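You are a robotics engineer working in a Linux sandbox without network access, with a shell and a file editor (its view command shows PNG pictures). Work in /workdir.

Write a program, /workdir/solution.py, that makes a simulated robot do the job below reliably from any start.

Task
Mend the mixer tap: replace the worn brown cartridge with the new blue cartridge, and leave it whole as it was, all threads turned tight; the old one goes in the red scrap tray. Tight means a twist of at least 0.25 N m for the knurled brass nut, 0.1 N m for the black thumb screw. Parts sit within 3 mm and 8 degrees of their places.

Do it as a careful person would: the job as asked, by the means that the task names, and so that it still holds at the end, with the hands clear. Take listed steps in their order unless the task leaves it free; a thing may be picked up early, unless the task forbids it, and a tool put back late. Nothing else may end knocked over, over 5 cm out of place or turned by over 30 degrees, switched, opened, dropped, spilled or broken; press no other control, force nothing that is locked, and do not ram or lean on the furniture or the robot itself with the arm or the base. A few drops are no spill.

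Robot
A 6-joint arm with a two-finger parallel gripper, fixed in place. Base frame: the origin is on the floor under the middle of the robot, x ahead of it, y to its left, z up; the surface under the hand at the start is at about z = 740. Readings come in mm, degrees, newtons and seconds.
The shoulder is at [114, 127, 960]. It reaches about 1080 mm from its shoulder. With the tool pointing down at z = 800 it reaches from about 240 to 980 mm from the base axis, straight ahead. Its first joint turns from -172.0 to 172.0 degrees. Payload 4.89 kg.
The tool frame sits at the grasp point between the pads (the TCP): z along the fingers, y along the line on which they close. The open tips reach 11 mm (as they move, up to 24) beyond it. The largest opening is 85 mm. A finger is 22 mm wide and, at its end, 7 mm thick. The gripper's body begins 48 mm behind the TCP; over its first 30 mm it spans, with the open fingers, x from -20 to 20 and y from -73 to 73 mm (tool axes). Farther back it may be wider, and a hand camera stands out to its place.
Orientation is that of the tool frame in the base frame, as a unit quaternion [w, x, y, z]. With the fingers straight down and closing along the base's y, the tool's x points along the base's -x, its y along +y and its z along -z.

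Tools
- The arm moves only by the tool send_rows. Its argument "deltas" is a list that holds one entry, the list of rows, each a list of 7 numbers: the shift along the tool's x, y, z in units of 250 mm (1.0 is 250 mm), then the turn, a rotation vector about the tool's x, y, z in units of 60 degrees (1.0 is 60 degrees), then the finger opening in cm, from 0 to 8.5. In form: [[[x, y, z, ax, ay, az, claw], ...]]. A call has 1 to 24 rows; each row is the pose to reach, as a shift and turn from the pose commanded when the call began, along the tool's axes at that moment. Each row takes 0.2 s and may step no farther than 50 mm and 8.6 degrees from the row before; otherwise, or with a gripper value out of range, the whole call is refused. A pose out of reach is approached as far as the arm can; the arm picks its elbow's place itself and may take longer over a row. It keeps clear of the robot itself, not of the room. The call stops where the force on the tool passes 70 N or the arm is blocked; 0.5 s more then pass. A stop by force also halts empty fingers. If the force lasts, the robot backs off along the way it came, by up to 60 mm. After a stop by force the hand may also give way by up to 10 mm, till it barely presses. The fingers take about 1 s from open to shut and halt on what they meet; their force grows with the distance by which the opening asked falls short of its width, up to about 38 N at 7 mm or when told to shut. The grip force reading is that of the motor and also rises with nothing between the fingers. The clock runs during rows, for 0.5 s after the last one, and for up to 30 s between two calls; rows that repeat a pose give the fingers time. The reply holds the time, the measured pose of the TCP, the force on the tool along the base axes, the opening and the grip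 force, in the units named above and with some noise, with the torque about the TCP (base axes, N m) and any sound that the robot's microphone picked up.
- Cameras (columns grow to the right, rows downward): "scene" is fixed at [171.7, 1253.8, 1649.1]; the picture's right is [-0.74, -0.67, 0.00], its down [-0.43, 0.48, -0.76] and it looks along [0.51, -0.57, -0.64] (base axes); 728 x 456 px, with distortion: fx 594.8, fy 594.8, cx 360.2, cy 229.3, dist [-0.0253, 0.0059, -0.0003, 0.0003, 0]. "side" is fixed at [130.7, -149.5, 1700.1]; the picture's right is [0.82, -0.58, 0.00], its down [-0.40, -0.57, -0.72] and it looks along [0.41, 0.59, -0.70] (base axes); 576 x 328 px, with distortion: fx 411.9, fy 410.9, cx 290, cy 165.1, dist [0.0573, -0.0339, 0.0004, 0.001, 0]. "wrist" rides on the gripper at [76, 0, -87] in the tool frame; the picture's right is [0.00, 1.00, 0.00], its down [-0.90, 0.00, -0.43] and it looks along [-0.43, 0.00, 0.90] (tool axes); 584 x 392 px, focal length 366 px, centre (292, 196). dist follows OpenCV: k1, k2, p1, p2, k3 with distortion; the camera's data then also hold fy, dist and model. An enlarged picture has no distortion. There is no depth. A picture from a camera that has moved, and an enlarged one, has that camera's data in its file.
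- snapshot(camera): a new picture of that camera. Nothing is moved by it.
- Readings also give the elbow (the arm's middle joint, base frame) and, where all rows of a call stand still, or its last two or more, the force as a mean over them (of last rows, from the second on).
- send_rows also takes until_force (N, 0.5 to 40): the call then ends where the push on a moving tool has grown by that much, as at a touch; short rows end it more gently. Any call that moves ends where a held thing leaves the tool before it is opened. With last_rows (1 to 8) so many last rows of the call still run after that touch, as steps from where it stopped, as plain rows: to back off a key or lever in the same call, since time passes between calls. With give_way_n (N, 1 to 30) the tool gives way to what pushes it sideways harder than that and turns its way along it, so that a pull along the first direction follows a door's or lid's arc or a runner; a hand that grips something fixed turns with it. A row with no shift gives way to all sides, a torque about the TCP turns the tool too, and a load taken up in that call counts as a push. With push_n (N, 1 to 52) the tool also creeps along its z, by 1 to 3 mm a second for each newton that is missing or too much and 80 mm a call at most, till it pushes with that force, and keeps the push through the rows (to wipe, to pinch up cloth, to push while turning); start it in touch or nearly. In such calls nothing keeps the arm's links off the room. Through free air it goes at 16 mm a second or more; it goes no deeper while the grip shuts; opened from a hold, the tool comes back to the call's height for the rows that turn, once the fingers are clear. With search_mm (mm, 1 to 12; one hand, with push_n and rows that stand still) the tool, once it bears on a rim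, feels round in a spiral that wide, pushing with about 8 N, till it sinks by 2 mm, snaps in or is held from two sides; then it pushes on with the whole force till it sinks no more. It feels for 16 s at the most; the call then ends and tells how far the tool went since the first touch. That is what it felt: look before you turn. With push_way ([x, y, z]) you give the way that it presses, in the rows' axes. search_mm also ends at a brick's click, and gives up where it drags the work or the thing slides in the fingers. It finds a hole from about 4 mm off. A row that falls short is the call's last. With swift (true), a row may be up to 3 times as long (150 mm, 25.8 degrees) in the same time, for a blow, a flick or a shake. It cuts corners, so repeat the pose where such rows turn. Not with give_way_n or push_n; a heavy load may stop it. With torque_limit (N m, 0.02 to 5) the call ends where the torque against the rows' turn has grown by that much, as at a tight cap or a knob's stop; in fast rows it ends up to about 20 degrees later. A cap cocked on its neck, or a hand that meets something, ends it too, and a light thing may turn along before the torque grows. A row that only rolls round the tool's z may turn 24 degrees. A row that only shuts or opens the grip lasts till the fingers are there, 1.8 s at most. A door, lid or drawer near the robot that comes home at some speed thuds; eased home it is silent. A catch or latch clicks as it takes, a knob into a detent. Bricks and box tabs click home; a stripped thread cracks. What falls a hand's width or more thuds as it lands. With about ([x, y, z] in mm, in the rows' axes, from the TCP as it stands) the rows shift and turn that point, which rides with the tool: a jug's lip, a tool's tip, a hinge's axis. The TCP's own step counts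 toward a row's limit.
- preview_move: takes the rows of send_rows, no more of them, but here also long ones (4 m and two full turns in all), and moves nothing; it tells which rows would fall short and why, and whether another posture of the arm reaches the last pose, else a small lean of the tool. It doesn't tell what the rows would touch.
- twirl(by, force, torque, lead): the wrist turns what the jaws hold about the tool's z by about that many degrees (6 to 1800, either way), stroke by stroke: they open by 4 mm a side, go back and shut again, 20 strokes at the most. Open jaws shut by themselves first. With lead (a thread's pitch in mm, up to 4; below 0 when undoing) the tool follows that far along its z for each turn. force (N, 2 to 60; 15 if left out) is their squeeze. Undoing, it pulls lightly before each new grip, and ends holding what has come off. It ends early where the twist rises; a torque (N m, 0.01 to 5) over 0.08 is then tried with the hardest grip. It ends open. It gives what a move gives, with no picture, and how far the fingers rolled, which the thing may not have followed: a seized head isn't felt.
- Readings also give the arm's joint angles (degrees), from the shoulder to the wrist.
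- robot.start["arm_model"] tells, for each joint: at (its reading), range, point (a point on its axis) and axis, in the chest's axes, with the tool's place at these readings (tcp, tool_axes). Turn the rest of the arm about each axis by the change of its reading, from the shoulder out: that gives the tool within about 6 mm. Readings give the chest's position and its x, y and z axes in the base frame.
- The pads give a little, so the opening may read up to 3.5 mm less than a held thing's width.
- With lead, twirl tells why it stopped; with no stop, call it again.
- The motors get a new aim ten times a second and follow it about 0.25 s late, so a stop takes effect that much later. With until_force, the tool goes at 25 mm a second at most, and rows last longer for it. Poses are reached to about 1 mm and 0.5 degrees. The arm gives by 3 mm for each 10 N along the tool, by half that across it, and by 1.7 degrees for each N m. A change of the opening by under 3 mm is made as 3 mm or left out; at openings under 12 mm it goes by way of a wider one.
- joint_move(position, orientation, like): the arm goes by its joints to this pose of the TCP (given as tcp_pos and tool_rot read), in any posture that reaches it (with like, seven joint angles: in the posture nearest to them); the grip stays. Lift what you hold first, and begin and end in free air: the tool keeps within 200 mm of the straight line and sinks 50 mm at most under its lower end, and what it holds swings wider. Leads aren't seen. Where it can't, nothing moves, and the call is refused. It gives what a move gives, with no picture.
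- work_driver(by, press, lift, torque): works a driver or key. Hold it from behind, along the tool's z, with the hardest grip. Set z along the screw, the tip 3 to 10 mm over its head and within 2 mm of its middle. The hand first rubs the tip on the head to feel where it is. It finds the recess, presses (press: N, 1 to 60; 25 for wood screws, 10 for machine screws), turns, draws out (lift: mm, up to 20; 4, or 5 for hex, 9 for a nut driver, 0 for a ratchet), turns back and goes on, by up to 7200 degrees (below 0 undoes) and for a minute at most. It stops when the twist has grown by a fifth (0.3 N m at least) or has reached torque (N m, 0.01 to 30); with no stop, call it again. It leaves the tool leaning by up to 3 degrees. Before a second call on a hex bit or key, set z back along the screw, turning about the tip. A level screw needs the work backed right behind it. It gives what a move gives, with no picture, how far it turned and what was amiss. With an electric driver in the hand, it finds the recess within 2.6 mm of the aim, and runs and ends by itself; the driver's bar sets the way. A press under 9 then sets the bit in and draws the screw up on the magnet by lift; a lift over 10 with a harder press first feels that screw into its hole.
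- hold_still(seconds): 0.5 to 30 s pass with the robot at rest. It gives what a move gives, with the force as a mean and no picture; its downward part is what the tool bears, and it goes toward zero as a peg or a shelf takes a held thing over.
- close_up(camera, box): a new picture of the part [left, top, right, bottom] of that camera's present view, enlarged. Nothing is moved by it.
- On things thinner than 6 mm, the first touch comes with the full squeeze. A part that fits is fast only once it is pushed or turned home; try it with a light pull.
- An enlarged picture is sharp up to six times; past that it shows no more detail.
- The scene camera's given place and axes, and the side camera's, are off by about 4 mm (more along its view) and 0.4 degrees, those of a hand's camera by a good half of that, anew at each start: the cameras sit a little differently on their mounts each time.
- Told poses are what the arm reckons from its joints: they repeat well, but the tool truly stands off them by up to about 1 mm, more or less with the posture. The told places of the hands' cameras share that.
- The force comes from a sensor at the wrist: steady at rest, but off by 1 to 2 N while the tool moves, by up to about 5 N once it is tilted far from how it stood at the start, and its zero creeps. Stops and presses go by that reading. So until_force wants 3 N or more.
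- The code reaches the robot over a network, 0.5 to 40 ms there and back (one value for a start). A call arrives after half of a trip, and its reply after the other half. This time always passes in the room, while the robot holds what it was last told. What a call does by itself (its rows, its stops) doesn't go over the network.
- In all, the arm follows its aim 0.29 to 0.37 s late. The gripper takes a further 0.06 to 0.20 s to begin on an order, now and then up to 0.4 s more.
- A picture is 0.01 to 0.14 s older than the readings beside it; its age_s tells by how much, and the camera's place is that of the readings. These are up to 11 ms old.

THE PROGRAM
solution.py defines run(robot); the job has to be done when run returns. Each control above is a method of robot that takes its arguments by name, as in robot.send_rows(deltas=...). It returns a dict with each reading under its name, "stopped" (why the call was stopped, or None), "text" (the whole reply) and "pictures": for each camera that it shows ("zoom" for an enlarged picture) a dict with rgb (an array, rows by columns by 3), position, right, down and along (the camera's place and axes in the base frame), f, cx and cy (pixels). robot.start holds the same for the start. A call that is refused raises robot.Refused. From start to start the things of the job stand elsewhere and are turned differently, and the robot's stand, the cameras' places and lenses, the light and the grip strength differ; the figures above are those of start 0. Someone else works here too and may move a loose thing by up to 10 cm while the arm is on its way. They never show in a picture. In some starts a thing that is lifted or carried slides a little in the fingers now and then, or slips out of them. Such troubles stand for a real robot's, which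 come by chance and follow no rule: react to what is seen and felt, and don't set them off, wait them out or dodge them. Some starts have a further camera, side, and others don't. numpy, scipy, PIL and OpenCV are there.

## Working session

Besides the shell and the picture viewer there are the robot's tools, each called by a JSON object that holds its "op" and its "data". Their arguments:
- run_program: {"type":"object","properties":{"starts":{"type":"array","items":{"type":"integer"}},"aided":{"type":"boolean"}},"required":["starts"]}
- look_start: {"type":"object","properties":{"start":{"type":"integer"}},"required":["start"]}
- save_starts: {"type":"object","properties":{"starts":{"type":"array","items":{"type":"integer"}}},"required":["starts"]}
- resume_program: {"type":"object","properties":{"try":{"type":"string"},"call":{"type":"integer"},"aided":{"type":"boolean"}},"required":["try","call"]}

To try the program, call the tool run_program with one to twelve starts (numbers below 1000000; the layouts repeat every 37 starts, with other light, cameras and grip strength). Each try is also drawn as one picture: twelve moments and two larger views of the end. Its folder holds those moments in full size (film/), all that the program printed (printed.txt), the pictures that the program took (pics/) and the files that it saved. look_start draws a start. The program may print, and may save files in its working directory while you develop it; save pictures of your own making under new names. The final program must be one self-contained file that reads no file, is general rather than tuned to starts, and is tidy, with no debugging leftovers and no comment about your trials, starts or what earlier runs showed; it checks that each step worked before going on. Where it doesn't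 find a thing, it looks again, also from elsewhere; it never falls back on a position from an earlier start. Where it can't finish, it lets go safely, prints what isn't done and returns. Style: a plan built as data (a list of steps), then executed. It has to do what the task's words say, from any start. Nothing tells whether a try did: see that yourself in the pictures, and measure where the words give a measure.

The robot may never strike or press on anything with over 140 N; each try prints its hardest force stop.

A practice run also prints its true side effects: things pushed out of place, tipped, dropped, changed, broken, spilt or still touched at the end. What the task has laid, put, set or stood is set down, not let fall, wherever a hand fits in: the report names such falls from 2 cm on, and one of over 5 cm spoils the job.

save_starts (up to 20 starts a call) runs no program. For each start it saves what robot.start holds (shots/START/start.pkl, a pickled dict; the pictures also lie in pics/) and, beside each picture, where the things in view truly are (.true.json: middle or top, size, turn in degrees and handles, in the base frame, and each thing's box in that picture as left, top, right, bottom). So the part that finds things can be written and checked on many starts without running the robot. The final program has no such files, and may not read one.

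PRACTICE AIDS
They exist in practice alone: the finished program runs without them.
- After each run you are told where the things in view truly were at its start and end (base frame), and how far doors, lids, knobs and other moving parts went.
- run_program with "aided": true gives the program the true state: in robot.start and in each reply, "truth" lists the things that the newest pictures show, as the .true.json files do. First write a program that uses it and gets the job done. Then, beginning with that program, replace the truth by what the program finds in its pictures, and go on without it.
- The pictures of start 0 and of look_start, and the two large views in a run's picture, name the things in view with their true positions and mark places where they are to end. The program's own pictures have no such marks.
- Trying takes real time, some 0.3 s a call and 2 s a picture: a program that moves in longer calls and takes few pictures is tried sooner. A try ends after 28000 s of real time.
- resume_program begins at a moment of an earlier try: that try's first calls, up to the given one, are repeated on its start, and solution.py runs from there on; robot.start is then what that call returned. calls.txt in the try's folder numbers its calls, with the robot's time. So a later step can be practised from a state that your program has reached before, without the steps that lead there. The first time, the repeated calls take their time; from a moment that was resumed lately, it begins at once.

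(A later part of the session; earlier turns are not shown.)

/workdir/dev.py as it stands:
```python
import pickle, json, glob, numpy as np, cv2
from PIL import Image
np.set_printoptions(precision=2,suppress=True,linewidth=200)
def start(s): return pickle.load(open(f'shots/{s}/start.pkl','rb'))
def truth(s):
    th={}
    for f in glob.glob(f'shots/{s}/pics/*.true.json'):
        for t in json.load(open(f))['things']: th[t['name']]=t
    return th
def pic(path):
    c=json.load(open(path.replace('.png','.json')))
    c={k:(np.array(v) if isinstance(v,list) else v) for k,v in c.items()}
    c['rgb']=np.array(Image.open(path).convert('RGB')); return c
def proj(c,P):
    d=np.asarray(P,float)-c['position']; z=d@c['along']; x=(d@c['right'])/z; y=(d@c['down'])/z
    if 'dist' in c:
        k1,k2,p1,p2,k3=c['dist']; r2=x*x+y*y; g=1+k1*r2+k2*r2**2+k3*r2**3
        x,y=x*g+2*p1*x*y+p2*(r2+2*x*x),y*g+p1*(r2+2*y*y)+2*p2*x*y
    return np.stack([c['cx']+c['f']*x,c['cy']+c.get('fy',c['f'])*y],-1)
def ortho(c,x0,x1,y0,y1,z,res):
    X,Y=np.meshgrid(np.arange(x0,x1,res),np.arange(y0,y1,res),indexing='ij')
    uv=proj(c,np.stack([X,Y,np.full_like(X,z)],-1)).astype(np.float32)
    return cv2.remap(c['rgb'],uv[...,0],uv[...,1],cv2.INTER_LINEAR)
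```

```bash
cd /workdir; grep -v " err " runs/013_start0/printed.txt | head -40 | cut -c1-250 | sed 's/\[130.0, 167.0, 90.0\]//; s/\[41.0, 41.0, 28.0\]//'; tail -1 runs/013_start0/calls.txt
```

```text
 407.9 start      p[560.  384.6 935. ] yaw 89.0 z[-0.   -0.16] F[-0.6, -0.1, -0.4] T[-0.03, -0.07, -0.01] gap 32.0 gf 37.7 j6 -63.6 ['taken']
 410.9 jmove      p[641.9 557.8 930.1] yaw -150.3 z[-0.08 -0.14] F[-0.8, -0.1, -1.5] T[-0.01, -0.13, 0.02] gap 32.0 gf 37.7 j6 -175.4 []
     TRUE tap lever [611.0, 540.0, 920.0] [32.0, 105.0, 29.0] yaw -60.0 tilt 1 [905.0, 935.0] {}
     TRUE black thumb screw [642.0, 558.0, 926.0] [18.0, 18.0, 22.0] yaw -80.0 tilt 1 [915.0, 937.0] {}
 411.8 move       p[641.7 557.9 912.2] yaw -150.3 z[-0.08 -0.14] F[-0.7, -0.7, -1.0] T[0.09, -0.11, -0.01] gap 32.0 gf 38.0 j6 -175.3 []
 412.6 move       p[642.5 557.1 911.9] yaw -150.3 z[-0.08 -0.14] F[-0.5, -0.3, -1.0] T[0.04, -0.08, 0.01] gap 32.0 gf 37.8 j6 -175.4 []
     TRUE tap lever [611.0, 539.0, 902.0] [32.0, 105.0, 29.0] yaw -60.0 tilt 1 [887.0, 917.0] {}
     TRUE black thumb screw [642.0, 557.0, 907.0] [18.0, 18.0, 22.0] yaw -80.0 tilt 1 [896.0, 919.0] {}
 415.4 move       p[641.8 557.4 888.4] yaw -150.3 z[-0.08 -0.14] F[-0.5, 0.2, 0.6] T[-0.04, -0.11, 0.0] gap 32.0 gf 37.6 j6 -175.3 ['stopped in row 11: the force on the tool changed by as much as was asked; the commanded pose now lies on the r']
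     TRUE tap lever [611.0, 540.0, 878.0] [32.0, 105.0, 29.0] yaw -60.0 tilt 1 [864.0, 893.0] {}
     TRUE black thumb screw [642.0, 557.0, 887.0] [18.0, 18.0, 22.0] yaw -80.0 tilt 0 [876.0, 898.0] {}
 416.7 move       p[641.8 557.4 888.4] yaw -150.5 z[ 0.03 -0.11] F[-1.4, -0.7, 5.7] T[-0.05, -0.07, 0.01] gap 32.0 gf 38.1 j6 -175.3 ['mean force: [-1.69, -0.82, 5.86]']
     TRUE tap lever [611.0, 540.0, 878.0] [32.0, 105.0, 29.0] yaw -60.0 tilt 1 [863.0, 893.0] {}
     TRUE black thumb screw [642.0, 557.0, 887.0] [18.0, 18.0, 22.0] yaw -80.0 tilt 0 [876.0, 898.0] {}
 417.5 move       p[641.9 557.4 888.4] yaw -150.3 z[-0.08 -0.14] F[-0.8, -0.2, 0.9] T[0.0, -0.14, 0.0] gap 32.0 gf 37.9 j6 -175.3 []
 419.0 grip       p[641.8 557.4 888.4] yaw -150.3 z[-0.08 -0.14] F[-0.6, 0.1, 0.5] T[-0.02, -0.09, 0.0] gap 45.6 gf 0.0 j6 -175.3 ['mean force: [-0.71, 0.02, 0.49]']
 420.0 move       p[642.1 557.8 929.3] yaw -150.3 z[-0.08 -0.14] F[-0.2, -0.2, -0.7] T[0.02, 0.0, -0.01] gap 31.6 gf 0.1 j6 -175.3 []
     TRUE tap lever [610.0, 540.0, 877.0] [32.0, 105.0, 29.0] yaw -61.0 tilt 4 [859.0, 894.0] {}
     TRUE black thumb screw [642.0, 557.0, 887.0] [18.0, 18.0, 22.0] yaw -80.0 tilt 0 [876.0, 898.0] {}
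 420.9 roll       p[642.  557.8 929.1] yaw -157.7 z[-0.09 -0.13] F[-1.0, -0.3, -0.5] T[0.04, -0.14, -0.03] gap 31.6 gf 0.0 j6 -168.0 []
 421.8 move       p[642.1 558.  911.8] yaw -157.7 z[-0.09 -0.13] F[-0.5, -0.3, 0.2] T[0.03, -0.08, 0.01] gap 31.6 gf 0.0 j6 -168.0 []
 423.2 grip       p[642.2 557.3 912.2] yaw -157.9 z[-0.07 -0.25] F[0.6, -2.3, 0.8] T[-0.07, -0.07, 0.01] gap 17.7 gf 38.0 j6 -168.0 ['mean force: [-0.01, -1.5, 0.53]']
     TRUE tap lever [610.0, 540.0, 877.0] [32.0, 105.0, 29.0] yaw -61.0 tilt 4 [859.0, 894.0] {}
     TRUE black thumb screw [642.0, 557.0, 887.0] [18.0, 18.0, 22.0] yaw -80.0 tilt 0 [876.0, 898.0] {}
 424.4 move       p[642.2 557.3 912.2] yaw -157.7 z[-0.07 -0.25] F[0.0, -0.3, 0.8] T[-0.08, -0.09, 0.03] gap 17.7 gf 37.6 j6 -168.1 ['stopped in row 3: the force on the tool changed by as much as was asked; the commanded pose now lies on the ro']
     TRUE tap lever [610.0, 540.0, 877.0] [32.0, 105.0, 29.0] yaw -61.0 tilt 4 [859.0, 894.0] {}
     TRUE black thumb screw [642.0, 557.0, 887.0] [18.0, 18.0, 22.0] yaw -80.0 tilt 0 [876.0, 898.0] {}
 425.2 move       p[642.2 557.3 912.2] yaw -157.7 z[-0.07 -0.25] F[-0.6, -0.1, 2.6] T[-0.06, -0.1, 0.03] gap 17.7 gf 37.2 j6 -168.1 []
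 429.0 roll       p[642.5 557.1 911.3] yaw -128.0 z[-0.1  -0.05] F[-0.4, 0.1, 2.5] T[-0.05, -0.05, 0.02] gap 17.7 gf 38.1 j6 162.2 ['mean force: [-0.43, -0.04, 2.43]']
     TRUE tap lever [610.0, 539.0, 877.0] [32.0, 105.0, 29.0] yaw -61.0 tilt 4 [859.0, 895.0] {}
     TRUE black thumb screw [642.0, 557.0, 886.0] [18.0, 18.0, 22.0] yaw -50.0 tilt 0 [875.0, 897.0] {}
 429.9 move       p[642.5 557.1 911.3] yaw -127.9 z[-0.1  -0.05] F[0.1, 0.2, 0.1] T[-0.03, -0.04, 0.0] gap 17.7 gf 38.1 j6 162.0 []
 431.1 grip       p[642.5 557.1 911.3] yaw -127.8 z[-0.1  -0.05] F[-0.6, 0.0, -0.3] T[-0.02, -0.08, 0.0] gap 30.4 gf 0.1 j6 162.0 ['mean force: [-0.46, 0.03, -0.28]']
 434.5 roll       p[641.8 557.5 910.8] yaw -157.6 z[0.11 0.02] F[-0.2, 0.0, -0.2] T[-0.02, -0.02, 0.0] gap 30.4 gf 0.2 j6 -168.2 []
 435.9 grip       p[642.  557.2 911. ] yaw -157.7 z[0.11 0.02] F[-0.2, -1.4, 0.3] T[-0.02, -0.04, 0.0] gap 17.7 gf 37.5 j6 -168.1 ['mean force: [-0.23, -0.85, -0.1]']
 436.8 move       p[642.  557.1 911. ] yaw -157.7 z[0.11 0.02] F[-0.2, -0.6, 2.0] T[-0.05, -0.05, -0.01] gap 17.7 gf 37.0 j6 -168.1 []
 441.4 roll       p[642.1 556.9 910.5] yaw -128.0 z[ 0.05 -0.1 ] F[-0.8, 0.1, 2.8] T[0.03, -0.1, 0.02] gap 17.7 gf 37.7 j6 162.1 ['mean force: [-0.75, 0.12, 2.63]']
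     TRUE tap lever [610.0, 539.0, 877.0] [32.0, 105.0, 29.0] yaw -61.0 tilt 4 [859.0, 894.0] {}
     TRUE black thumb screw [642.0, 557.0, 885.0] [18.0, 18.0, 22.0] yaw -21.0 tilt 0 [874.0, 896.0] {}
 442.2 move       p[642.1 556.9 910.5] yaw -127.8 z[ 0.05 -0.1 ] F[-0.7, 0.1, 0.2] T[0.01, -0.13, 0.0] gap 17.7 gf 37.6 j6 162.0 []
292 505.1 s snapshot
```

```bash
cd /workdir && cat > t2.py <<'E'
from dev import *
# rectify zoom pictures onto planes to read off dimensions
def rect(path,c0,z,half=30,res=0.1,yaw=0):
    c=pic(path); a=np.radians(yaw)
    u,v=np.meshgrid(np.arange(-half,half,res),np.arange(-half,half,res),indexing='ij')
    P=np.stack([c0[0]+u*np.cos(a)-v*np.sin(a),c0[1]+u*np.sin(a)+v*np.cos(a),np.full_like(u,z)],-1)
    uv=(proj(c,P)-.5).astype(np.float32); o=cv2.remap(c['rgb'],uv[...,0],uv[...,1],cv2.INTER_CUBIC)
    o=np.clip(255*(o/255.)**0.7,0,255).astype(np.uint8)
    n=o.shape[0]
    for k in range(0,n,n//12): o[k,::4]=(255,0,0); o[::4,k]=(255,0,0)
    return o
P='runs/013_start0/pics/'
T=(642,557)
ims=[rect('runs/004_start0/pics/009_wrist.png',T,761,120,.4,29),rect('runs/004_start0/pics/013_wrist.png',T,888,120,.4,29),rect('runs/004_start0/pics/014_zoom.png',T,883,yaw=29),
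 rect('runs/006_start0/pics/068_zoom.png',T,863,yaw=29),rect('runs/009_start0/pics/149_zoom.png',T,852,yaw=29),rect('runs/009_start0/pics/178_zoom.png',T,839,yaw=29)]
Image.fromarray(np.vstack([np.hstack(ims[:3]),np.hstack(ims[3:])])).save('v/a.png')
E
python3 t2.py
```

```text
(no output)
```

View /workdir/v/a.png

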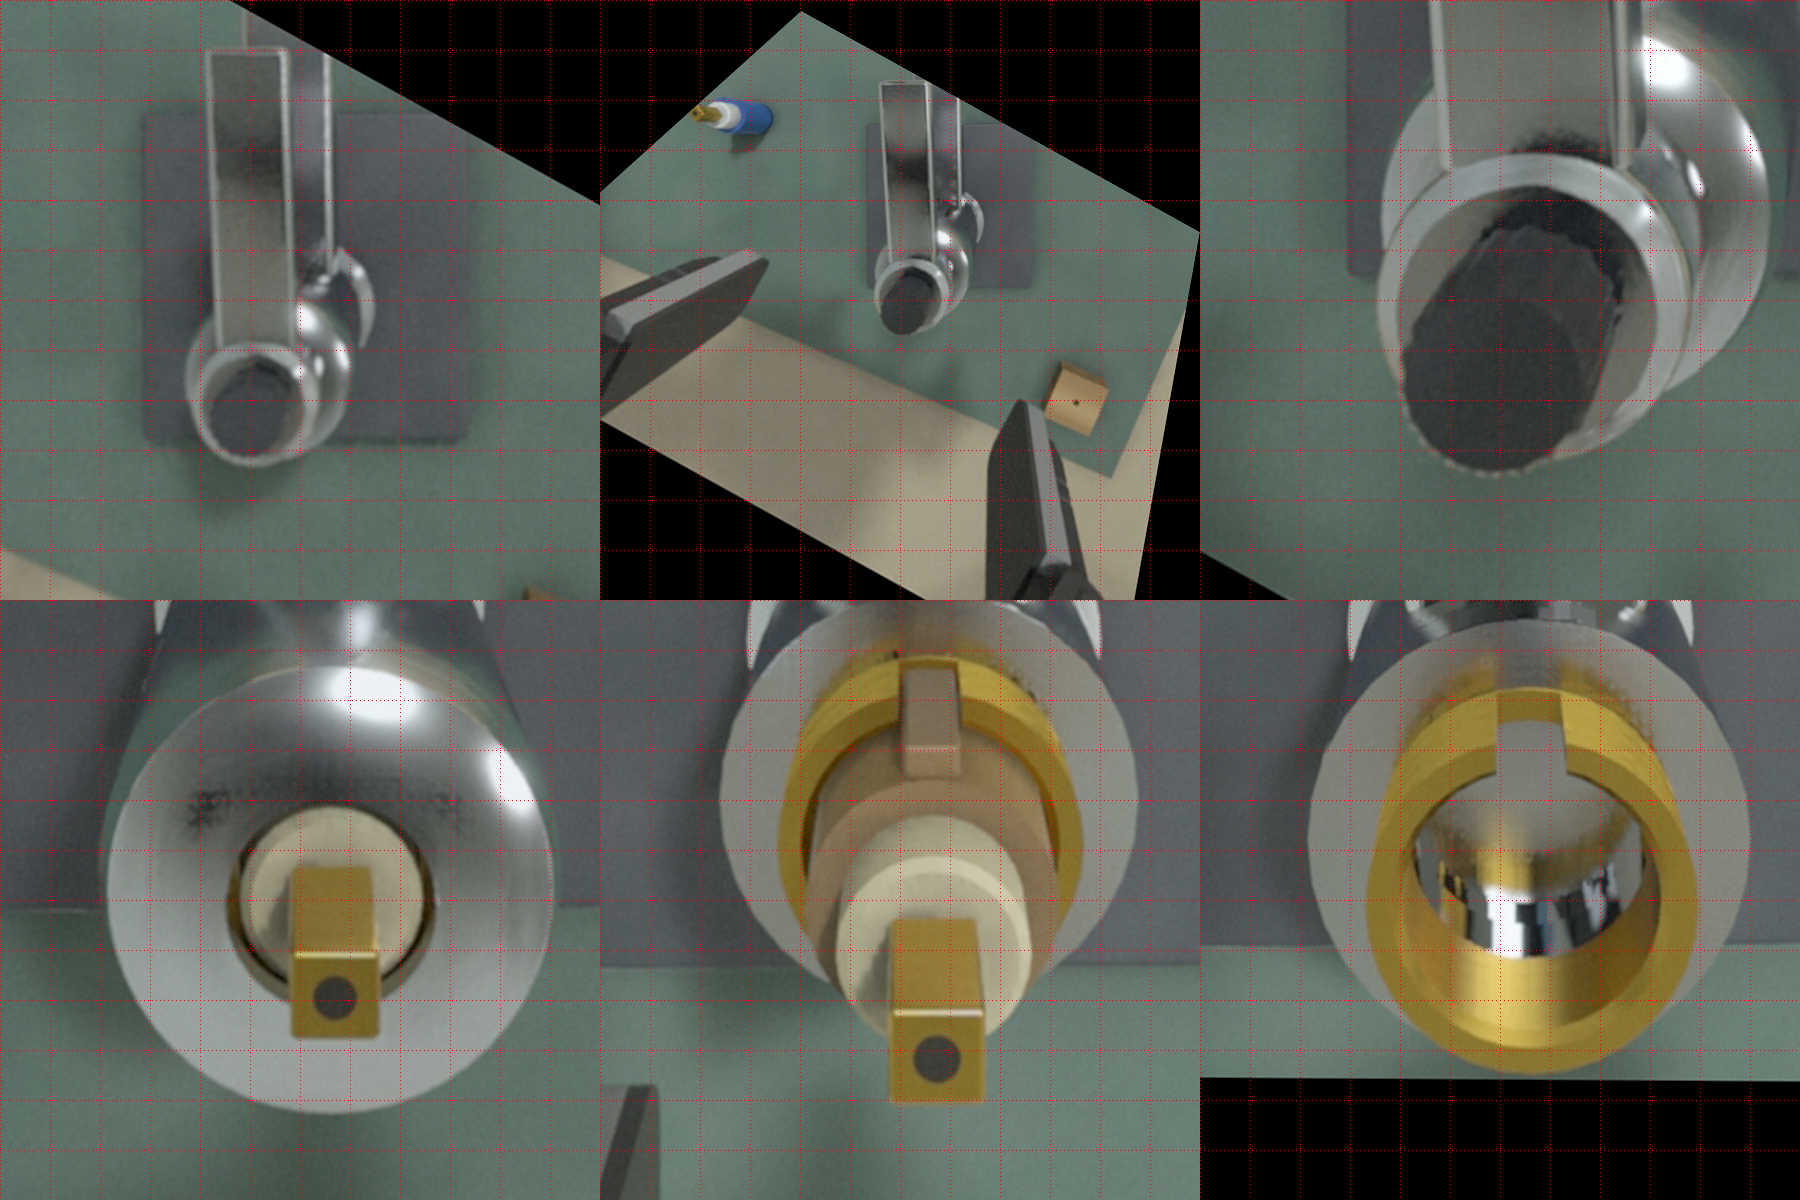

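```bash
cd /workdir && mkdir -p src && cat > src/p1.py <<'E'
"""Mend the mixer tap: take it apart, swap the cartridge and build it up again.

Poses are 4 x 4 matrices in the base frame; lengths are in mm, angles in degrees.
A part's own frame lies in the middle of its foot, with z up and x towards the
spout, the lug or the lever's tail.
"""
from dataclasses import dataclass, field

import cv2
import numpy as np
from scipy.ndimage import map_coordinates
from scipy.optimize import least_squares
from scipy.spatial.transform import Rotation


class Trouble(Exception):
    """A step did not work."""


# ---------------------------------------------------------------- geometry

def shift(x=0.0, y=0.0, z=0.0):
    pose = np.eye(4)
    pose[:3, 3] = x, y, z
    return pose


def turn(x=0.0, y=0.0, z=0.0):
    pose = np.eye(4)
    pose[:3, :3] = Rotation.from_rotvec([x, y, z], degrees=True).as_matrix()
    return pose


def standing(xy, z, heading=0.0):
    return shift(xy[0], xy[1], z) @ turn(z=heading)


def pointing_down(xy, z, heading):
    """The tool's pose with the fingers down and the camera out towards heading."""
    return standing(xy, z, heading) @ turn(x=180)


def at_height(pose, z):
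    return shift(z=z - pose[2, 3]) @ pose


def inverse(pose):
    return np.linalg.inv(pose)


def apply(pose, points):
    return np.asarray(points, float) @ pose[:3, :3].T + pose[:3, 3]


def rotation_of(pose):
    return Rotation.from_matrix(pose[:3, :3]).as_rotvec(degrees=True)


def heading_of(pose):
    return np.degrees(np.arctan2(pose[1, 0], pose[0, 0]))


def lean_of(pose):
    return np.degrees(np.arccos(min(1.0, abs(pose[2, 2]))))


def xy_of(pose):
    return pose[:2, 3].copy()


def towards(heading):
    return np.array([np.cos(np.radians(heading)), np.sin(np.radians(heading))])


def wrap(angle, period=360.0):
    return (angle + period / 2) % period - period / 2


def norm(vector):
    return np.linalg.norm(vector, axis=-1)


# --------------------------------------------------------------------- arm

OPEN = 85.0
WRIST_LIMIT = 170.0
GIVE = 0.3  # mm that the arm yields along the tool for each newton


def finger_reach(gap):
    """How far the swinging fingertips stand beyond the TCP at this opening."""
    return np.sqrt(57.5 ** 2 - (gap / 2 - 5.7) ** 2) - 33.0


class Arm:
    """Moves the tool; aim is where the tool stands when nothing pushes on it."""

    def __init__(self, robot):
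        self.robot = robot
        self.sounds = []
        self.read(robot.start)
        self.aim = self.pose.copy()
        self.opening = min(OPEN, self.gap)
        model = robot.start["arm_model"]
        points = np.array(model["point"]) + robot.start["chest position"]
        side = np.array(model["axis"][1])
        links = np.diff(points[[1, 3, 4]], axis=0)
        self.shoulder = np.array([*points[0, :2], points[1, 2]])
        self.length = norm(links - np.outer(links @ side, side)).sum()
        self.sideways = (points[6] - points[0]) @ side
        self.wrist_link = abs((points[6] - points[5]) @ model["axis"][5])
        self.hand_length = abs((self.pose[:3, 3] - points[5]) @ self.pose[:3, 2])

    def read(self, reply):
        w, x, y, z = reply["tool_rot"]
        self.pose = shift(*reply["tcp_pos"])
        self.pose[:3, :3] = Rotation.from_quat([x, y, z, w]).as_matrix()
        self.force = np.array(reply.get("mean force", reply["force"]))
        self.twist = reply["wrist_torque"][2]
        self.gap = reply["finger_gap"]
        self.wrist = reply["joint angles"][-1]
        self.stopped = reply["stopped"]
        self.sounds += [line for line in reply["text"].splitlines() if line.startswith("heard")]
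        return reply

    def posture(self, pose):
        """The reach to spare at this pose of the tool, and the last joint's angle there."""
        centre = pose[:3, 3] - self.hand_length * pose[:3, 2] - self.shoulder
        swing = np.arctan2(centre[1], centre[0]) - np.arcsin(min(1.0, self.sideways / norm(centre[:2])))
        side = np.array([-np.sin(swing), np.cos(swing), 0.0])
        link = np.cross(pose[:3, 2], side)
        link /= norm(link)
        spare = self.length - norm(centre - self.sideways * side - self.wrist_link * link)
        return spare, np.degrees(np.arctan2(link @ pose[:3, 1], -link @ pose[:3, 0]))

    def can_reach(self, pose, spare=3.0):
        left, wrist = self.posture(pose)
        return left > spare and abs(wrist) <= WRIST_LIMIT

    def with_wrist(self, pose, angle):
        """The same pose, rolled so that the last joint stands at this angle."""
        return pose @ turn(z=angle - self.posture(pose)[1])

    def send(self, steps, **options):
        """Runs rows, each given as a shift and a turn along the tool's axes."""
        rows = [[*map(float, np.divide(step, [250] * 3 + [60] * 3)), self.opening / 10] for step in steps]
        self.read(self.robot.send_rows(deltas=[rows], **options))
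        self.aim = self.aim @ shift(*steps[-1][:3]) @ turn(*steps[-1][3:])
        if self.stopped:
            if norm(rotation_of(inverse(self.aim) @ self.pose)) > 1.0:
                self.aim = self.pose.copy()
            self.aim[:3, 3] = self.pose[:3, 3]
            if not options:
                raise Trouble(f"the arm was stopped: {self.stopped}")

    def line(self, target, step=45.0, rest=0, **options):
        """Goes straight to target, by at most step mm a row; tells whether it got there."""
        while True:
            way = inverse(self.aim) @ target
            way = np.concatenate([way[:3, 3], rotation_of(way)])
            count = int(max(1, np.ceil(norm(way[:3]) / step), np.ceil(norm(way[3:]) / 8.0)))
            steps = [way * min(1.0, k / count) for k in range(1, count + rest + 1)]
            self.send(steps[:24], **options)
            if self.stopped or count <= 24:
                return not self.stopped

    def roll(self, angle, sink=0.0, step=24.0, **options):
        """Rolls the tool, clockwise seen from above, while it goes sink mm ahead."""
        count = int(max(1, np.ceil(abs(angle) / step)))
        self.send([np.array([0, 0, sink, 0, 0, angle]) * k / count for k in range(1, count + 1)], **options)
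        return not self.stopped

    def go(self, target, opening=None, **options):
        """Goes to target the way round that keeps the last joint within its range."""
        if opening is not None:
            self.opening = float(min(OPEN, opening))
        left = self.posture(target)[1] - self.wrist
        if abs(left) > 50:
            self.roll(left - np.sign(left) * 20)
        self.line(target, **options)

    def trim(self, target, point=(0, 0, 0), within=0.25):
        """Corrects the tool's place in free air, till this point of the tool is on target."""
        for _ in range(4):
            miss = apply(target, point) - apply(self.pose, point)
            twist = norm(rotation_of(inverse(self.pose) @ target))
            if norm(miss[:2]) < within and abs(miss[2]) < 2 * within and twist < 0.8:
                break
            if twist >= 0.8:
                self.aim = self.pose.copy()
                self.line(target)
            else:
                self.line(shift(*miss) @ self.aim)
        self.aim[:3, 3] = self.pose[:3, 3]

    def rise(self, height, **options):
        return self.line(shift(z=height) @ self.aim, **options)

    def feel_down(self, z, step=1.5, force=4.0):
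        """Lowers the tool to the height z at most; tells whether it touched on the way."""
        return not self.line(at_height(self.aim, z), step=step, until_force=force)

    def grip(self, opening):
        self.opening = float(min(OPEN, opening))
        self.send([np.zeros(6)])

    def rest(self):
        self.send([np.zeros(6)] * 2)

    def twirl(self, **options):
        reply = self.read(self.robot.twirl(**options))
        self.aim = self.pose.copy()
        self.opening = float(min(OPEN, self.gap))
        return reply
E
cat > src/p2.py <<'E'


# ---------------------------------------------------------------- pictures

TABLE_Z = 740.0
BOARD_Z = 749.0
BOARD_HALF = np.array([130.0, 305.0])


class View:
    """A picture with the pose of its camera."""

    def __init__(self, picture, tool=None):
        self.data = picture
        self.tool = tool
        self.told = shift(*picture["position"])
        self.told[:3, :3] = np.transpose([picture["right"], picture["down"], picture["along"]])
        self.camera = self.told
        self.rgb = np.asarray(picture["rgb"], np.float32)
        self.size = np.array(self.rgb.shape[1::-1])

    def project(self, points, camera=None):
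        """The columns and rows at which these points are seen."""
        local = apply(inverse(self.camera if camera is None else camera), points)
        depth = np.maximum(local[..., 2], 1.0)
        x, y = local[..., 0] / depth, local[..., 1] / depth
        if "dist" in self.data:
            k1, k2, p1, p2, k3 = self.data["dist"]
            r2 = np.minimum(x * x + y * y, 2.0)
            grow = 1 + r2 * (k1 + r2 * (k2 + r2 * k3))
            x, y = (x * grow + 2 * p1 * x * y + p2 * (r2 + 2 * x * x),
                    y * grow + 2 * p2 * x * y + p1 * (r2 + 2 * y * y))
        f = self.data["f"]
        return np.stack([self.data["cx"] + f * x, self.data["cy"] + self.data.get("fy", f) * y], -1) - 0.5

    def shows(self, pixels, margin=2.0):
        return np.all((pixels > margin) & (pixels < self.size - 1 - margin), -1)

    def colours(self, points):
        """The colours at a grid of points; black where the picture doesn't show them."""
        pixels = self.project(points).astype(np.float32)
        smooth = cv2.GaussianBlur(self.rgb, (0, 0), 0.8)
        return cv2.remap(smooth, pixels, None, cv2.INTER_LINEAR) * self.shows(pixels)[..., None]


def grid(centre, half, cell, z=0.0):
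    """Points in a level rectangle; the first index runs along x."""
    xs, ys = (np.arange(c - h, c + h + cell / 2, cell) for c, h in zip(centre, np.broadcast_to(half, 2)))
    x, y = np.meshgrid(xs, ys, indexing="ij")
    return np.stack([x, y, np.full_like(x, z)], -1)


def tint(colours):
    """Green and blue against red, on a log scale: the same in light and shade."""
    logs = np.log(colours + 4.0)
    return logs[..., 1:] - logs[..., :1]


def find_board(views):
    """The pose of the green work board, with x away from the robot, or None."""
    cell = 5.0
    points = grid((600, 0), (600, 1100), cell, BOARD_Z)
    green = np.zeros(points.shape[:2], np.float32)
    for view in views:
        colours = view.colours(points)
        hue = tint(colours) - np.median(tint(view.rgb), (0, 1))
        seen = colours.sum(-1) > 30
        green += seen * np.where((hue[..., 0] > 0.17) & (hue[..., 1] < hue[..., 0] + 0.1), 1.0, -0.2)
    best, board = 0.25, None
    for heading in np.arange(-90, 90, 3.0):
        inside = np.abs(apply(turn(z=-heading), grid((0, 0), 340, cell))[..., :2]) < BOARD_HALF
        mask = inside.all(-1).astype(np.float32)
        cover = cv2.filter2D(green, -1, mask / mask.sum(), borderType=cv2.BORDER_CONSTANT)
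        if cover.max() > best:
            best = cover.max()
            board = standing(points.reshape(-1, 3)[cover.argmax()], BOARD_Z, heading)
    return board
E
cat > t3.py <<'E'
exec(open('src/p1.py').read()+open('src/p2.py').read())
import dev,time
class Rb: pass
for s in range(37):
    d=dev.start(s); r=Rb(); r.start=d; a=Arm(r); t=time.time()
    b=find_board([View(p) for n,p in d['pictures'].items() if n!='wrist']); b2=find_board([View(d['pictures']['scene'])])
    print(s,b[:2,3],round(heading_of(b)),b2[:2,3],round(heading_of(b2)),round(time.time()-t,1),np.round([a.length,a.sideways,a.wrist_link,a.hand_length,*a.posture(a.pose),a.wrist],1))
E
python3 t3.py
```

```text
0 [655. 450.] 6 [650. 450.] 6 0.6 [817.  134.  100.  241.6 267.1 -23.1 -23. ]
1 [735. 420.] 9 [735. 420.] 9 0.6 [816.9 134.1 100.  242.2 243.  -32.7 -32.7]
2 [710. 430.] 0 [710. 430.] 0 0.6 [816.9 134.  100.  241.9 276.3 -11.8 -11.8]
3 [780. 390.] 0 [785. 385.] -3 0.6 [817.  134.  100.  241.9 281.9  -1.8  -1.9]
4 [750. 445.] 0 [755. 450.] 0 0.6 [817.  134.   99.9 242.  263.6 -14.8 -14.9]
5 [710. 410.] 3 [705. 410.] 3 0.6 [817.  134.  100.  242.1 274.7  26.4  26.4]
6 [650. 445.] 3 [650. 445.] 6 0.6 [817.  133.9 100.  241.8 298.1  50.6  50.7]
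7 [760. 320.] 0 [760. 325.] 0 0.6 [817.  134.3 100.  241.8 321.   35.6  35.6]
8 [730. 410.] 6 [730. 410.] 6 0.6 [817.  134.  100.1 242.2 354.8  22.5  22.5]
9 [780. 370.] 0 [780. 375.] 0 0.6 [816.9 134.1 100.  242.  348.9  20.1  20.1]
10 [720. 495.] 6 [720. 495.] 6 0.5 [817.  134.  100.  241.9 209.4  64.8  64.8]
11 [720. 465.] 0 [720. 465.] 0 0.6 [817.1 133.9 100.  241.8 310.5  42.1  42.1]
12 [710. 400.] 6 [710. 405.] 6 0.6 [817.  133.8 100.1 242.1 284.9 -16.4 -16.4]
13 [830. 400.] -3 [825. 400.] 0 0.6 [817.1 134.  100.  242.  236.4 -20.3 -20.3]
14 [725. 300.] 3 [725. 300.] 3 0.6 [817.  133.9 100.  242.3 234.8 -11.2 -11.2]
15 [800. 245.] 6 [810. 245.] 9 0.6 [817.1 134.   99.9 242.3 217.7   7.1   7.1]
16 [770. 310.] 0 [765. 310.] 0 0.6 [817.  134.  100.  242.2 263.5  -2.2  -2.1]
17 [690. 325.] 3 [695. 325.] 3 0.6 [817.  134.  100.  242.  291.2  19.5  19.6]
18 [705. 400.] 0 [705. 400.] 0 0.6 [816.9 134.  100.  242.1 286.3  23.8  23.9]
19 [765. 280.] 6 [765. 280.] 6 0.6 [817.1 134.3 100.  242.3 303.6  -9.2  -9.2]
20 [840. 345.] 0 [840. 345.] 0 0.6 [817.  134.  100.  242.2 229.3 -24.1 -24.1]
21 [835. 370.] 3 [835. 370.] 3 0.5 [816.9 134.  100.1 242.1 316.  -20.1 -20. ]
22 [770. 340.] 6 [770. 345.] 6 0.6 [817.  134.1 100.  241.9 265.4  37.9  38. ]
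23 [680. 430.] 6 [675. 435.] 6 0.6 [817.  133.8 100.  242.1 268.5  48.3  48.3]
24 [725. 335.] 0 [725. 335.] 0 0.6 [817.  133.9 100.  242.  238.8 -24.1 -24.1]
25 [750. 485.] 0 [750. 485.] 0 0.6 [817.  134.  100.  241.9 275.8   4.8   4.7]
26 [780. 385.] 0 [780. 385.] 0 0.6 [817.  134.  100.  241.9 265.9  -9.2  -9.1]
27 [775. 450.] -3 [775. 460.] -3 0.6 [817.  133.9 100.  242.1 303.5  40.2  40.2]
28 [715. 330.] 3 [715. 330.] 3 0.6 [816.9 133.9 100.  242.3 248.  -29.9 -29.9]
29 [840. 355.] 0 [845. 355.] 0 0.6 [817.  134.1 100.1 241.8 289.2  -3.4  -3.3]
30 [780. 330.] 3 [780. 340.] 3 0.6 [817.1 134.  100.  242.  304.   38.1  38.1]
31 [860. 340.] 0 [860. 330.] 0 0.6 [817.  134.  100.1 241.9 256.6 -37.2 -37.2]
32 [870. 350.] 0 [870. 350.] 0 0.6 [817.  134.  100.1 242.2 246.1 -21.1 -21.1]
33 [790. 395.] 0 [785. 395.] 0 0.6 [817.1 134.1 100.  242.2 312.   27.4  27.5]
34 [745. 330.] 0 [750. 330.] 0 0.6 [817.  133.9 100.1 242.  296.4  53.4  53.4]
35 [735. 420.] 12 [730. 420.] 12 0.6 [817.1 134.   99.9 241.8 308.6  -8.3  -8.3]
36 [745. 415.] 0 [745. 410.] 0 0.6 [817.1 134.  100.  242.  331.4  51.1  51.2]
```

```bash
cd /workdir && ls && ls runs && cat src/p1.py && cat src/p2.py
```

```text
dev.py
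e.py
lib0.py
mont.py
pics
runs
shots
solution.py
src
start0
t1.py
t2.py
t3.py
tab.py
v
002_start1
004_start0
005_start0
006_start0
007_start0
008_start0
009_start0
010_start0
011_start0
012_start0
013_start0
"""Mend the mixer tap: take it apart, swap the cartridge and build it up again.

Poses are 4 x 4 matrices in the base frame; lengths are in mm, angles in degrees.
A part's own frame lies in the middle of its foot, with z up and x towards the
spout, the lug or the lever's tail.
"""
from dataclasses import dataclass, field

import cv2
import numpy as np
from scipy.ndimage import map_coordinates
from scipy.optimize import least_squares
from scipy.spatial.transform import Rotation


class Trouble(Exception):
    """A step did not work."""


# ---------------------------------------------------------------- geometry

def shift(x=0.0, y=0.0, z=0.0):
    pose = np.eye(4)
    pose[:3, 3] = x, y, z
    return pose


def turn(x=0.0, y=0.0, z=0.0):
    pose = np.eye(4)
    pose[:3, :3] = Rotation.from_rotvec([x, y, z], degrees=True).as_matrix()
    return pose


def standing(xy, z, heading=0.0):
    return shift(xy[0], xy[1], z) @ turn(z=heading)


def pointing_down(xy, z, heading):
    """The tool's pose with the fingers down and the camera out towards heading."""
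    return standing(xy, z, heading) @ turn(x=180)


def at_height(pose, z):
    return shift(z=z - pose[2, 3]) @ pose


def inverse(pose):
    return np.linalg.inv(pose)


def apply(pose, points):
    return np.asarray(points, float) @ pose[:3, :3].T + pose[:3, 3]


def rotation_of(pose):
    return Rotation.from_matrix(pose[:3, :3]).as_rotvec(degrees=True)


def heading_of(pose):
    return np.degrees(np.arctan2(pose[1, 0], pose[0, 0]))


def lean_of(pose):
    return np.degrees(np.arccos(min(1.0, abs(pose[2, 2]))))


def xy_of(pose):
    return pose[:2, 3].copy()


def towards(heading):
    return np.array([np.cos(np.radians(heading)), np.sin(np.radians(heading))])


def wrap(angle, period=360.0):
    return (angle + period / 2) % period - period / 2


def norm(vector):
    return np.linalg.norm(vector, axis=-1)


# --------------------------------------------------------------------- arm

OPEN = 85.0
WRIST_LIMIT = 170.0
GIVE = 0.3  # mm that the arm yields along the tool for each newton


def finger_reach(gap):
    """How far the swinging fingertips stand beyond the TCP at this opening."""
    return np.sqrt(57.5 ** 2 - (gap / 2 - 5.7) ** 2) - 33.0


class Arm:
    """Moves the tool; aim is where the tool stands when nothing pushes on it."""

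    def __init__(self, robot):
        self.robot = robot
        self.sounds = []
        self.read(robot.start)
        self.aim = self.pose.copy()
        self.opening = min(OPEN, self.gap)
        model = robot.start["arm_model"]
        points = np.array(model["point"]) + robot.start["chest position"]
        side = np.array(model["axis"][1])
        links = np.diff(points[[1, 3, 4]], axis=0)
        self.shoulder = np.array([*points[0, :2], points[1, 2]])
        self.length = norm(links - np.outer(links @ side, side)).sum()
        self.sideways = (points[6] - points[0]) @ side
        self.wrist_link = abs((points[6] - points[5]) @ model["axis"][5])
        self.hand_length = abs((self.pose[:3, 3] - points[5]) @ self.pose[:3, 2])

    def read(self, reply):
        w, x, y, z = reply["tool_rot"]
        self.pose = shift(*reply["tcp_pos"])
        self.pose[:3, :3] = Rotation.from_quat([x, y, z, w]).as_matrix()
        self.force = np.array(reply.get("mean force", reply["force"]))
        self.twist = reply["wrist_torque"][2]
        self.gap = reply["finger_gap"]
        self.wrist = reply["joint angles"][-1]
        self.stopped = reply["stopped"]
        self.sounds += [line for line in reply["text"].splitlines() if line.startswith("heard")]
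        return reply

    def posture(self, pose):
        """The reach to spare at this pose of the tool, and the last joint's angle there."""
        centre = pose[:3, 3] - self.hand_length * pose[:3, 2] - self.shoulder
        swing = np.arctan2(centre[1], centre[0]) - np.arcsin(min(1.0, self.sideways / norm(centre[:2])))
        side = np.array([-np.sin(swing), np.cos(swing), 0.0])
        link = np.cross(pose[:3, 2], side)
        link /= norm(link)
        spare = self.length - norm(centre - self.sideways * side - self.wrist_link * link)
        return spare, np.degrees(np.arctan2(link @ pose[:3, 1], -link @ pose[:3, 0]))

    def can_reach(self, pose, spare=3.0):
        left, wrist = self.posture(pose)
        return left > spare and abs(wrist) <= WRIST_LIMIT

    def with_wrist(self, pose, angle):
        """The same pose, rolled so that the last joint stands at this angle."""
        return pose @ turn(z=angle - self.posture(pose)[1])

    def send(self, steps, **options):
        """Runs rows, each given as a shift and a turn along the tool's axes."""
        rows = [[*map(float, np.divide(step, [250] * 3 + [60] * 3)), self.opening / 10] for step in steps]
        self.read(self.robot.send_rows(deltas=[rows], **options))
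        self.aim = self.aim @ shift(*steps[-1][:3]) @ turn(*steps[-1][3:])
        if self.stopped:
            if norm(rotation_of(inverse(self.aim) @ self.pose)) > 1.0:
                self.aim = self.pose.copy()
            self.aim[:3, 3] = self.pose[:3, 3]
            if not options:
                raise Trouble(f"the arm was stopped: {self.stopped}")

    def line(self, target, step=45.0, rest=0, **options):
        """Goes straight to target, by at most step mm a row; tells whether it got there."""
        while True:
            way = inverse(self.aim) @ target
            way = np.concatenate([way[:3, 3], rotation_of(way)])
            count = int(max(1, np.ceil(norm(way[:3]) / step), np.ceil(norm(way[3:]) / 8.0)))
            steps = [way * min(1.0, k / count) for k in range(1, count + rest + 1)]
            self.send(steps[:24], **options)
            if self.stopped or count <= 24:
                return not self.stopped

    def roll(self, angle, sink=0.0, step=24.0, **options):
        """Rolls the tool, clockwise seen from above, while it goes sink mm ahead."""
        count = int(max(1, np.ceil(abs(angle) / step)))
        self.send([np.array([0, 0, sink, 0, 0, angle]) * k / count for k in range(1, count + 1)], **options)
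        return not self.stopped

    def go(self, target, opening=None, **options):
        """Goes to target the way round that keeps the last joint within its range."""
        if opening is not None:
            self.opening = float(min(OPEN, opening))
        left = self.posture(target)[1] - self.wrist
        if abs(left) > 50:
            self.roll(left - np.sign(left) * 20)
        self.line(target, **options)

    def trim(self, target, point=(0, 0, 0), within=0.25):
        """Corrects the tool's place in free air, till this point of the tool is on target."""
        for _ in range(4):
            miss = apply(target, point) - apply(self.pose, point)
            twist = norm(rotation_of(inverse(self.pose) @ target))
            if norm(miss[:2]) < within and abs(miss[2]) < 2 * within and twist < 0.8:
                break
            if twist >= 0.8:
                self.aim = self.pose.copy()
                self.line(target)
            else:
                self.line(shift(*miss) @ self.aim)
        self.aim[:3, 3] = self.pose[:3, 3]

    def rise(self, height, **options):
        return self.line(shift(z=height) @ self.aim, **options)

    def feel_down(self, z, step=1.5, force=4.0):
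        """Lowers the tool to the height z at most; tells whether it touched on the way."""
        return not self.line(at_height(self.aim, z), step=step, until_force=force)

    def grip(self, opening):
        self.opening = float(min(OPEN, opening))
        self.send([np.zeros(6)])

    def rest(self):
        self.send([np.zeros(6)] * 2)

    def twirl(self, **options):
        reply = self.read(self.robot.twirl(**options))
        self.aim = self.pose.copy()
        self.opening = float(min(OPEN, self.gap))
        return reply


# ---------------------------------------------------------------- pictures

TABLE_Z = 740.0
BOARD_Z = 749.0
BOARD_HALF = np.array([130.0, 305.0])


class View:
    """A picture with the pose of its camera."""

    def __init__(self, picture, tool=None):
        self.data = picture
        self.tool = tool
        self.told = shift(*picture["position"])
        self.told[:3, :3] = np.transpose([picture["right"], picture["down"], picture["along"]])
        self.camera = self.told
        self.rgb = np.asarray(picture["rgb"], np.float32)
        self.size = np.array(self.rgb.shape[1::-1])

    def project(self, points, camera=None):
        """The columns and rows at which these points are seen."""
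        local = apply(inverse(self.camera if camera is None else camera), points)
        depth = np.maximum(local[..., 2], 1.0)
        x, y = local[..., 0] / depth, local[..., 1] / depth
        if "dist" in self.data:
            k1, k2, p1, p2, k3 = self.data["dist"]
            r2 = np.minimum(x * x + y * y, 2.0)
            grow = 1 + r2 * (k1 + r2 * (k2 + r2 * k3))
            x, y = (x * grow + 2 * p1 * x * y + p2 * (r2 + 2 * x * x),
                    y * grow + 2 * p2 * x * y + p1 * (r2 + 2 * y * y))
        f = self.data["f"]
        return np.stack([self.data["cx"] + f * x, self.data["cy"] + self.data.get("fy", f) * y], -1) - 0.5

    def shows(self, pixels, margin=2.0):
        return np.all((pixels > margin) & (pixels < self.size - 1 - margin), -1)

    def colours(self, points):
        """The colours at a grid of points; black where the picture doesn't show them."""
        pixels = self.project(points).astype(np.float32)
        smooth = cv2.GaussianBlur(self.rgb, (0, 0), 0.8)
        return cv2.remap(smooth, pixels, None, cv2.INTER_LINEAR) * self.shows(pixels)[..., None]


def grid(centre, half, cell, z=0.0):
    """Points in a level rectangle; the first index runs along x."""
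    xs, ys = (np.arange(c - h, c + h + cell / 2, cell) for c, h in zip(centre, np.broadcast_to(half, 2)))
    x, y = np.meshgrid(xs, ys, indexing="ij")
    return np.stack([x, y, np.full_like(x, z)], -1)


def tint(colours):
    """Green and blue against red, on a log scale: the same in light and shade."""
    logs = np.log(colours + 4.0)
    return logs[..., 1:] - logs[..., :1]


def find_board(views):
    """The pose of the green work board, with x away from the robot, or None."""
    cell = 5.0
    points = grid((600, 0), (600, 1100), cell, BOARD_Z)
    green = np.zeros(points.shape[:2], np.float32)
    for view in views:
        colours = view.colours(points)
        hue = tint(colours) - np.median(tint(view.rgb), (0, 1))
        seen = colours.sum(-1) > 30
        green += seen * np.where((hue[..., 0] > 0.17) & (hue[..., 1] < hue[..., 0] + 0.1), 1.0, -0.2)
    best, board = 0.25, None
    for heading in np.arange(-90, 90, 3.0):
        inside = np.abs(apply(turn(z=-heading), grid((0, 0), 340, cell))[..., :2]) < BOARD_HALF
        mask = inside.all(-1).astype(np.float32)
        cover = cv2.filter2D(green, -1, mask / mask.sum(), borderType=cv2.BORDER_CONSTANT)
        if cover.max() > best:
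            best = cover.max()
            board = standing(points.reshape(-1, 3)[cover.argmax()], BOARD_Z, heading)
    return board
```

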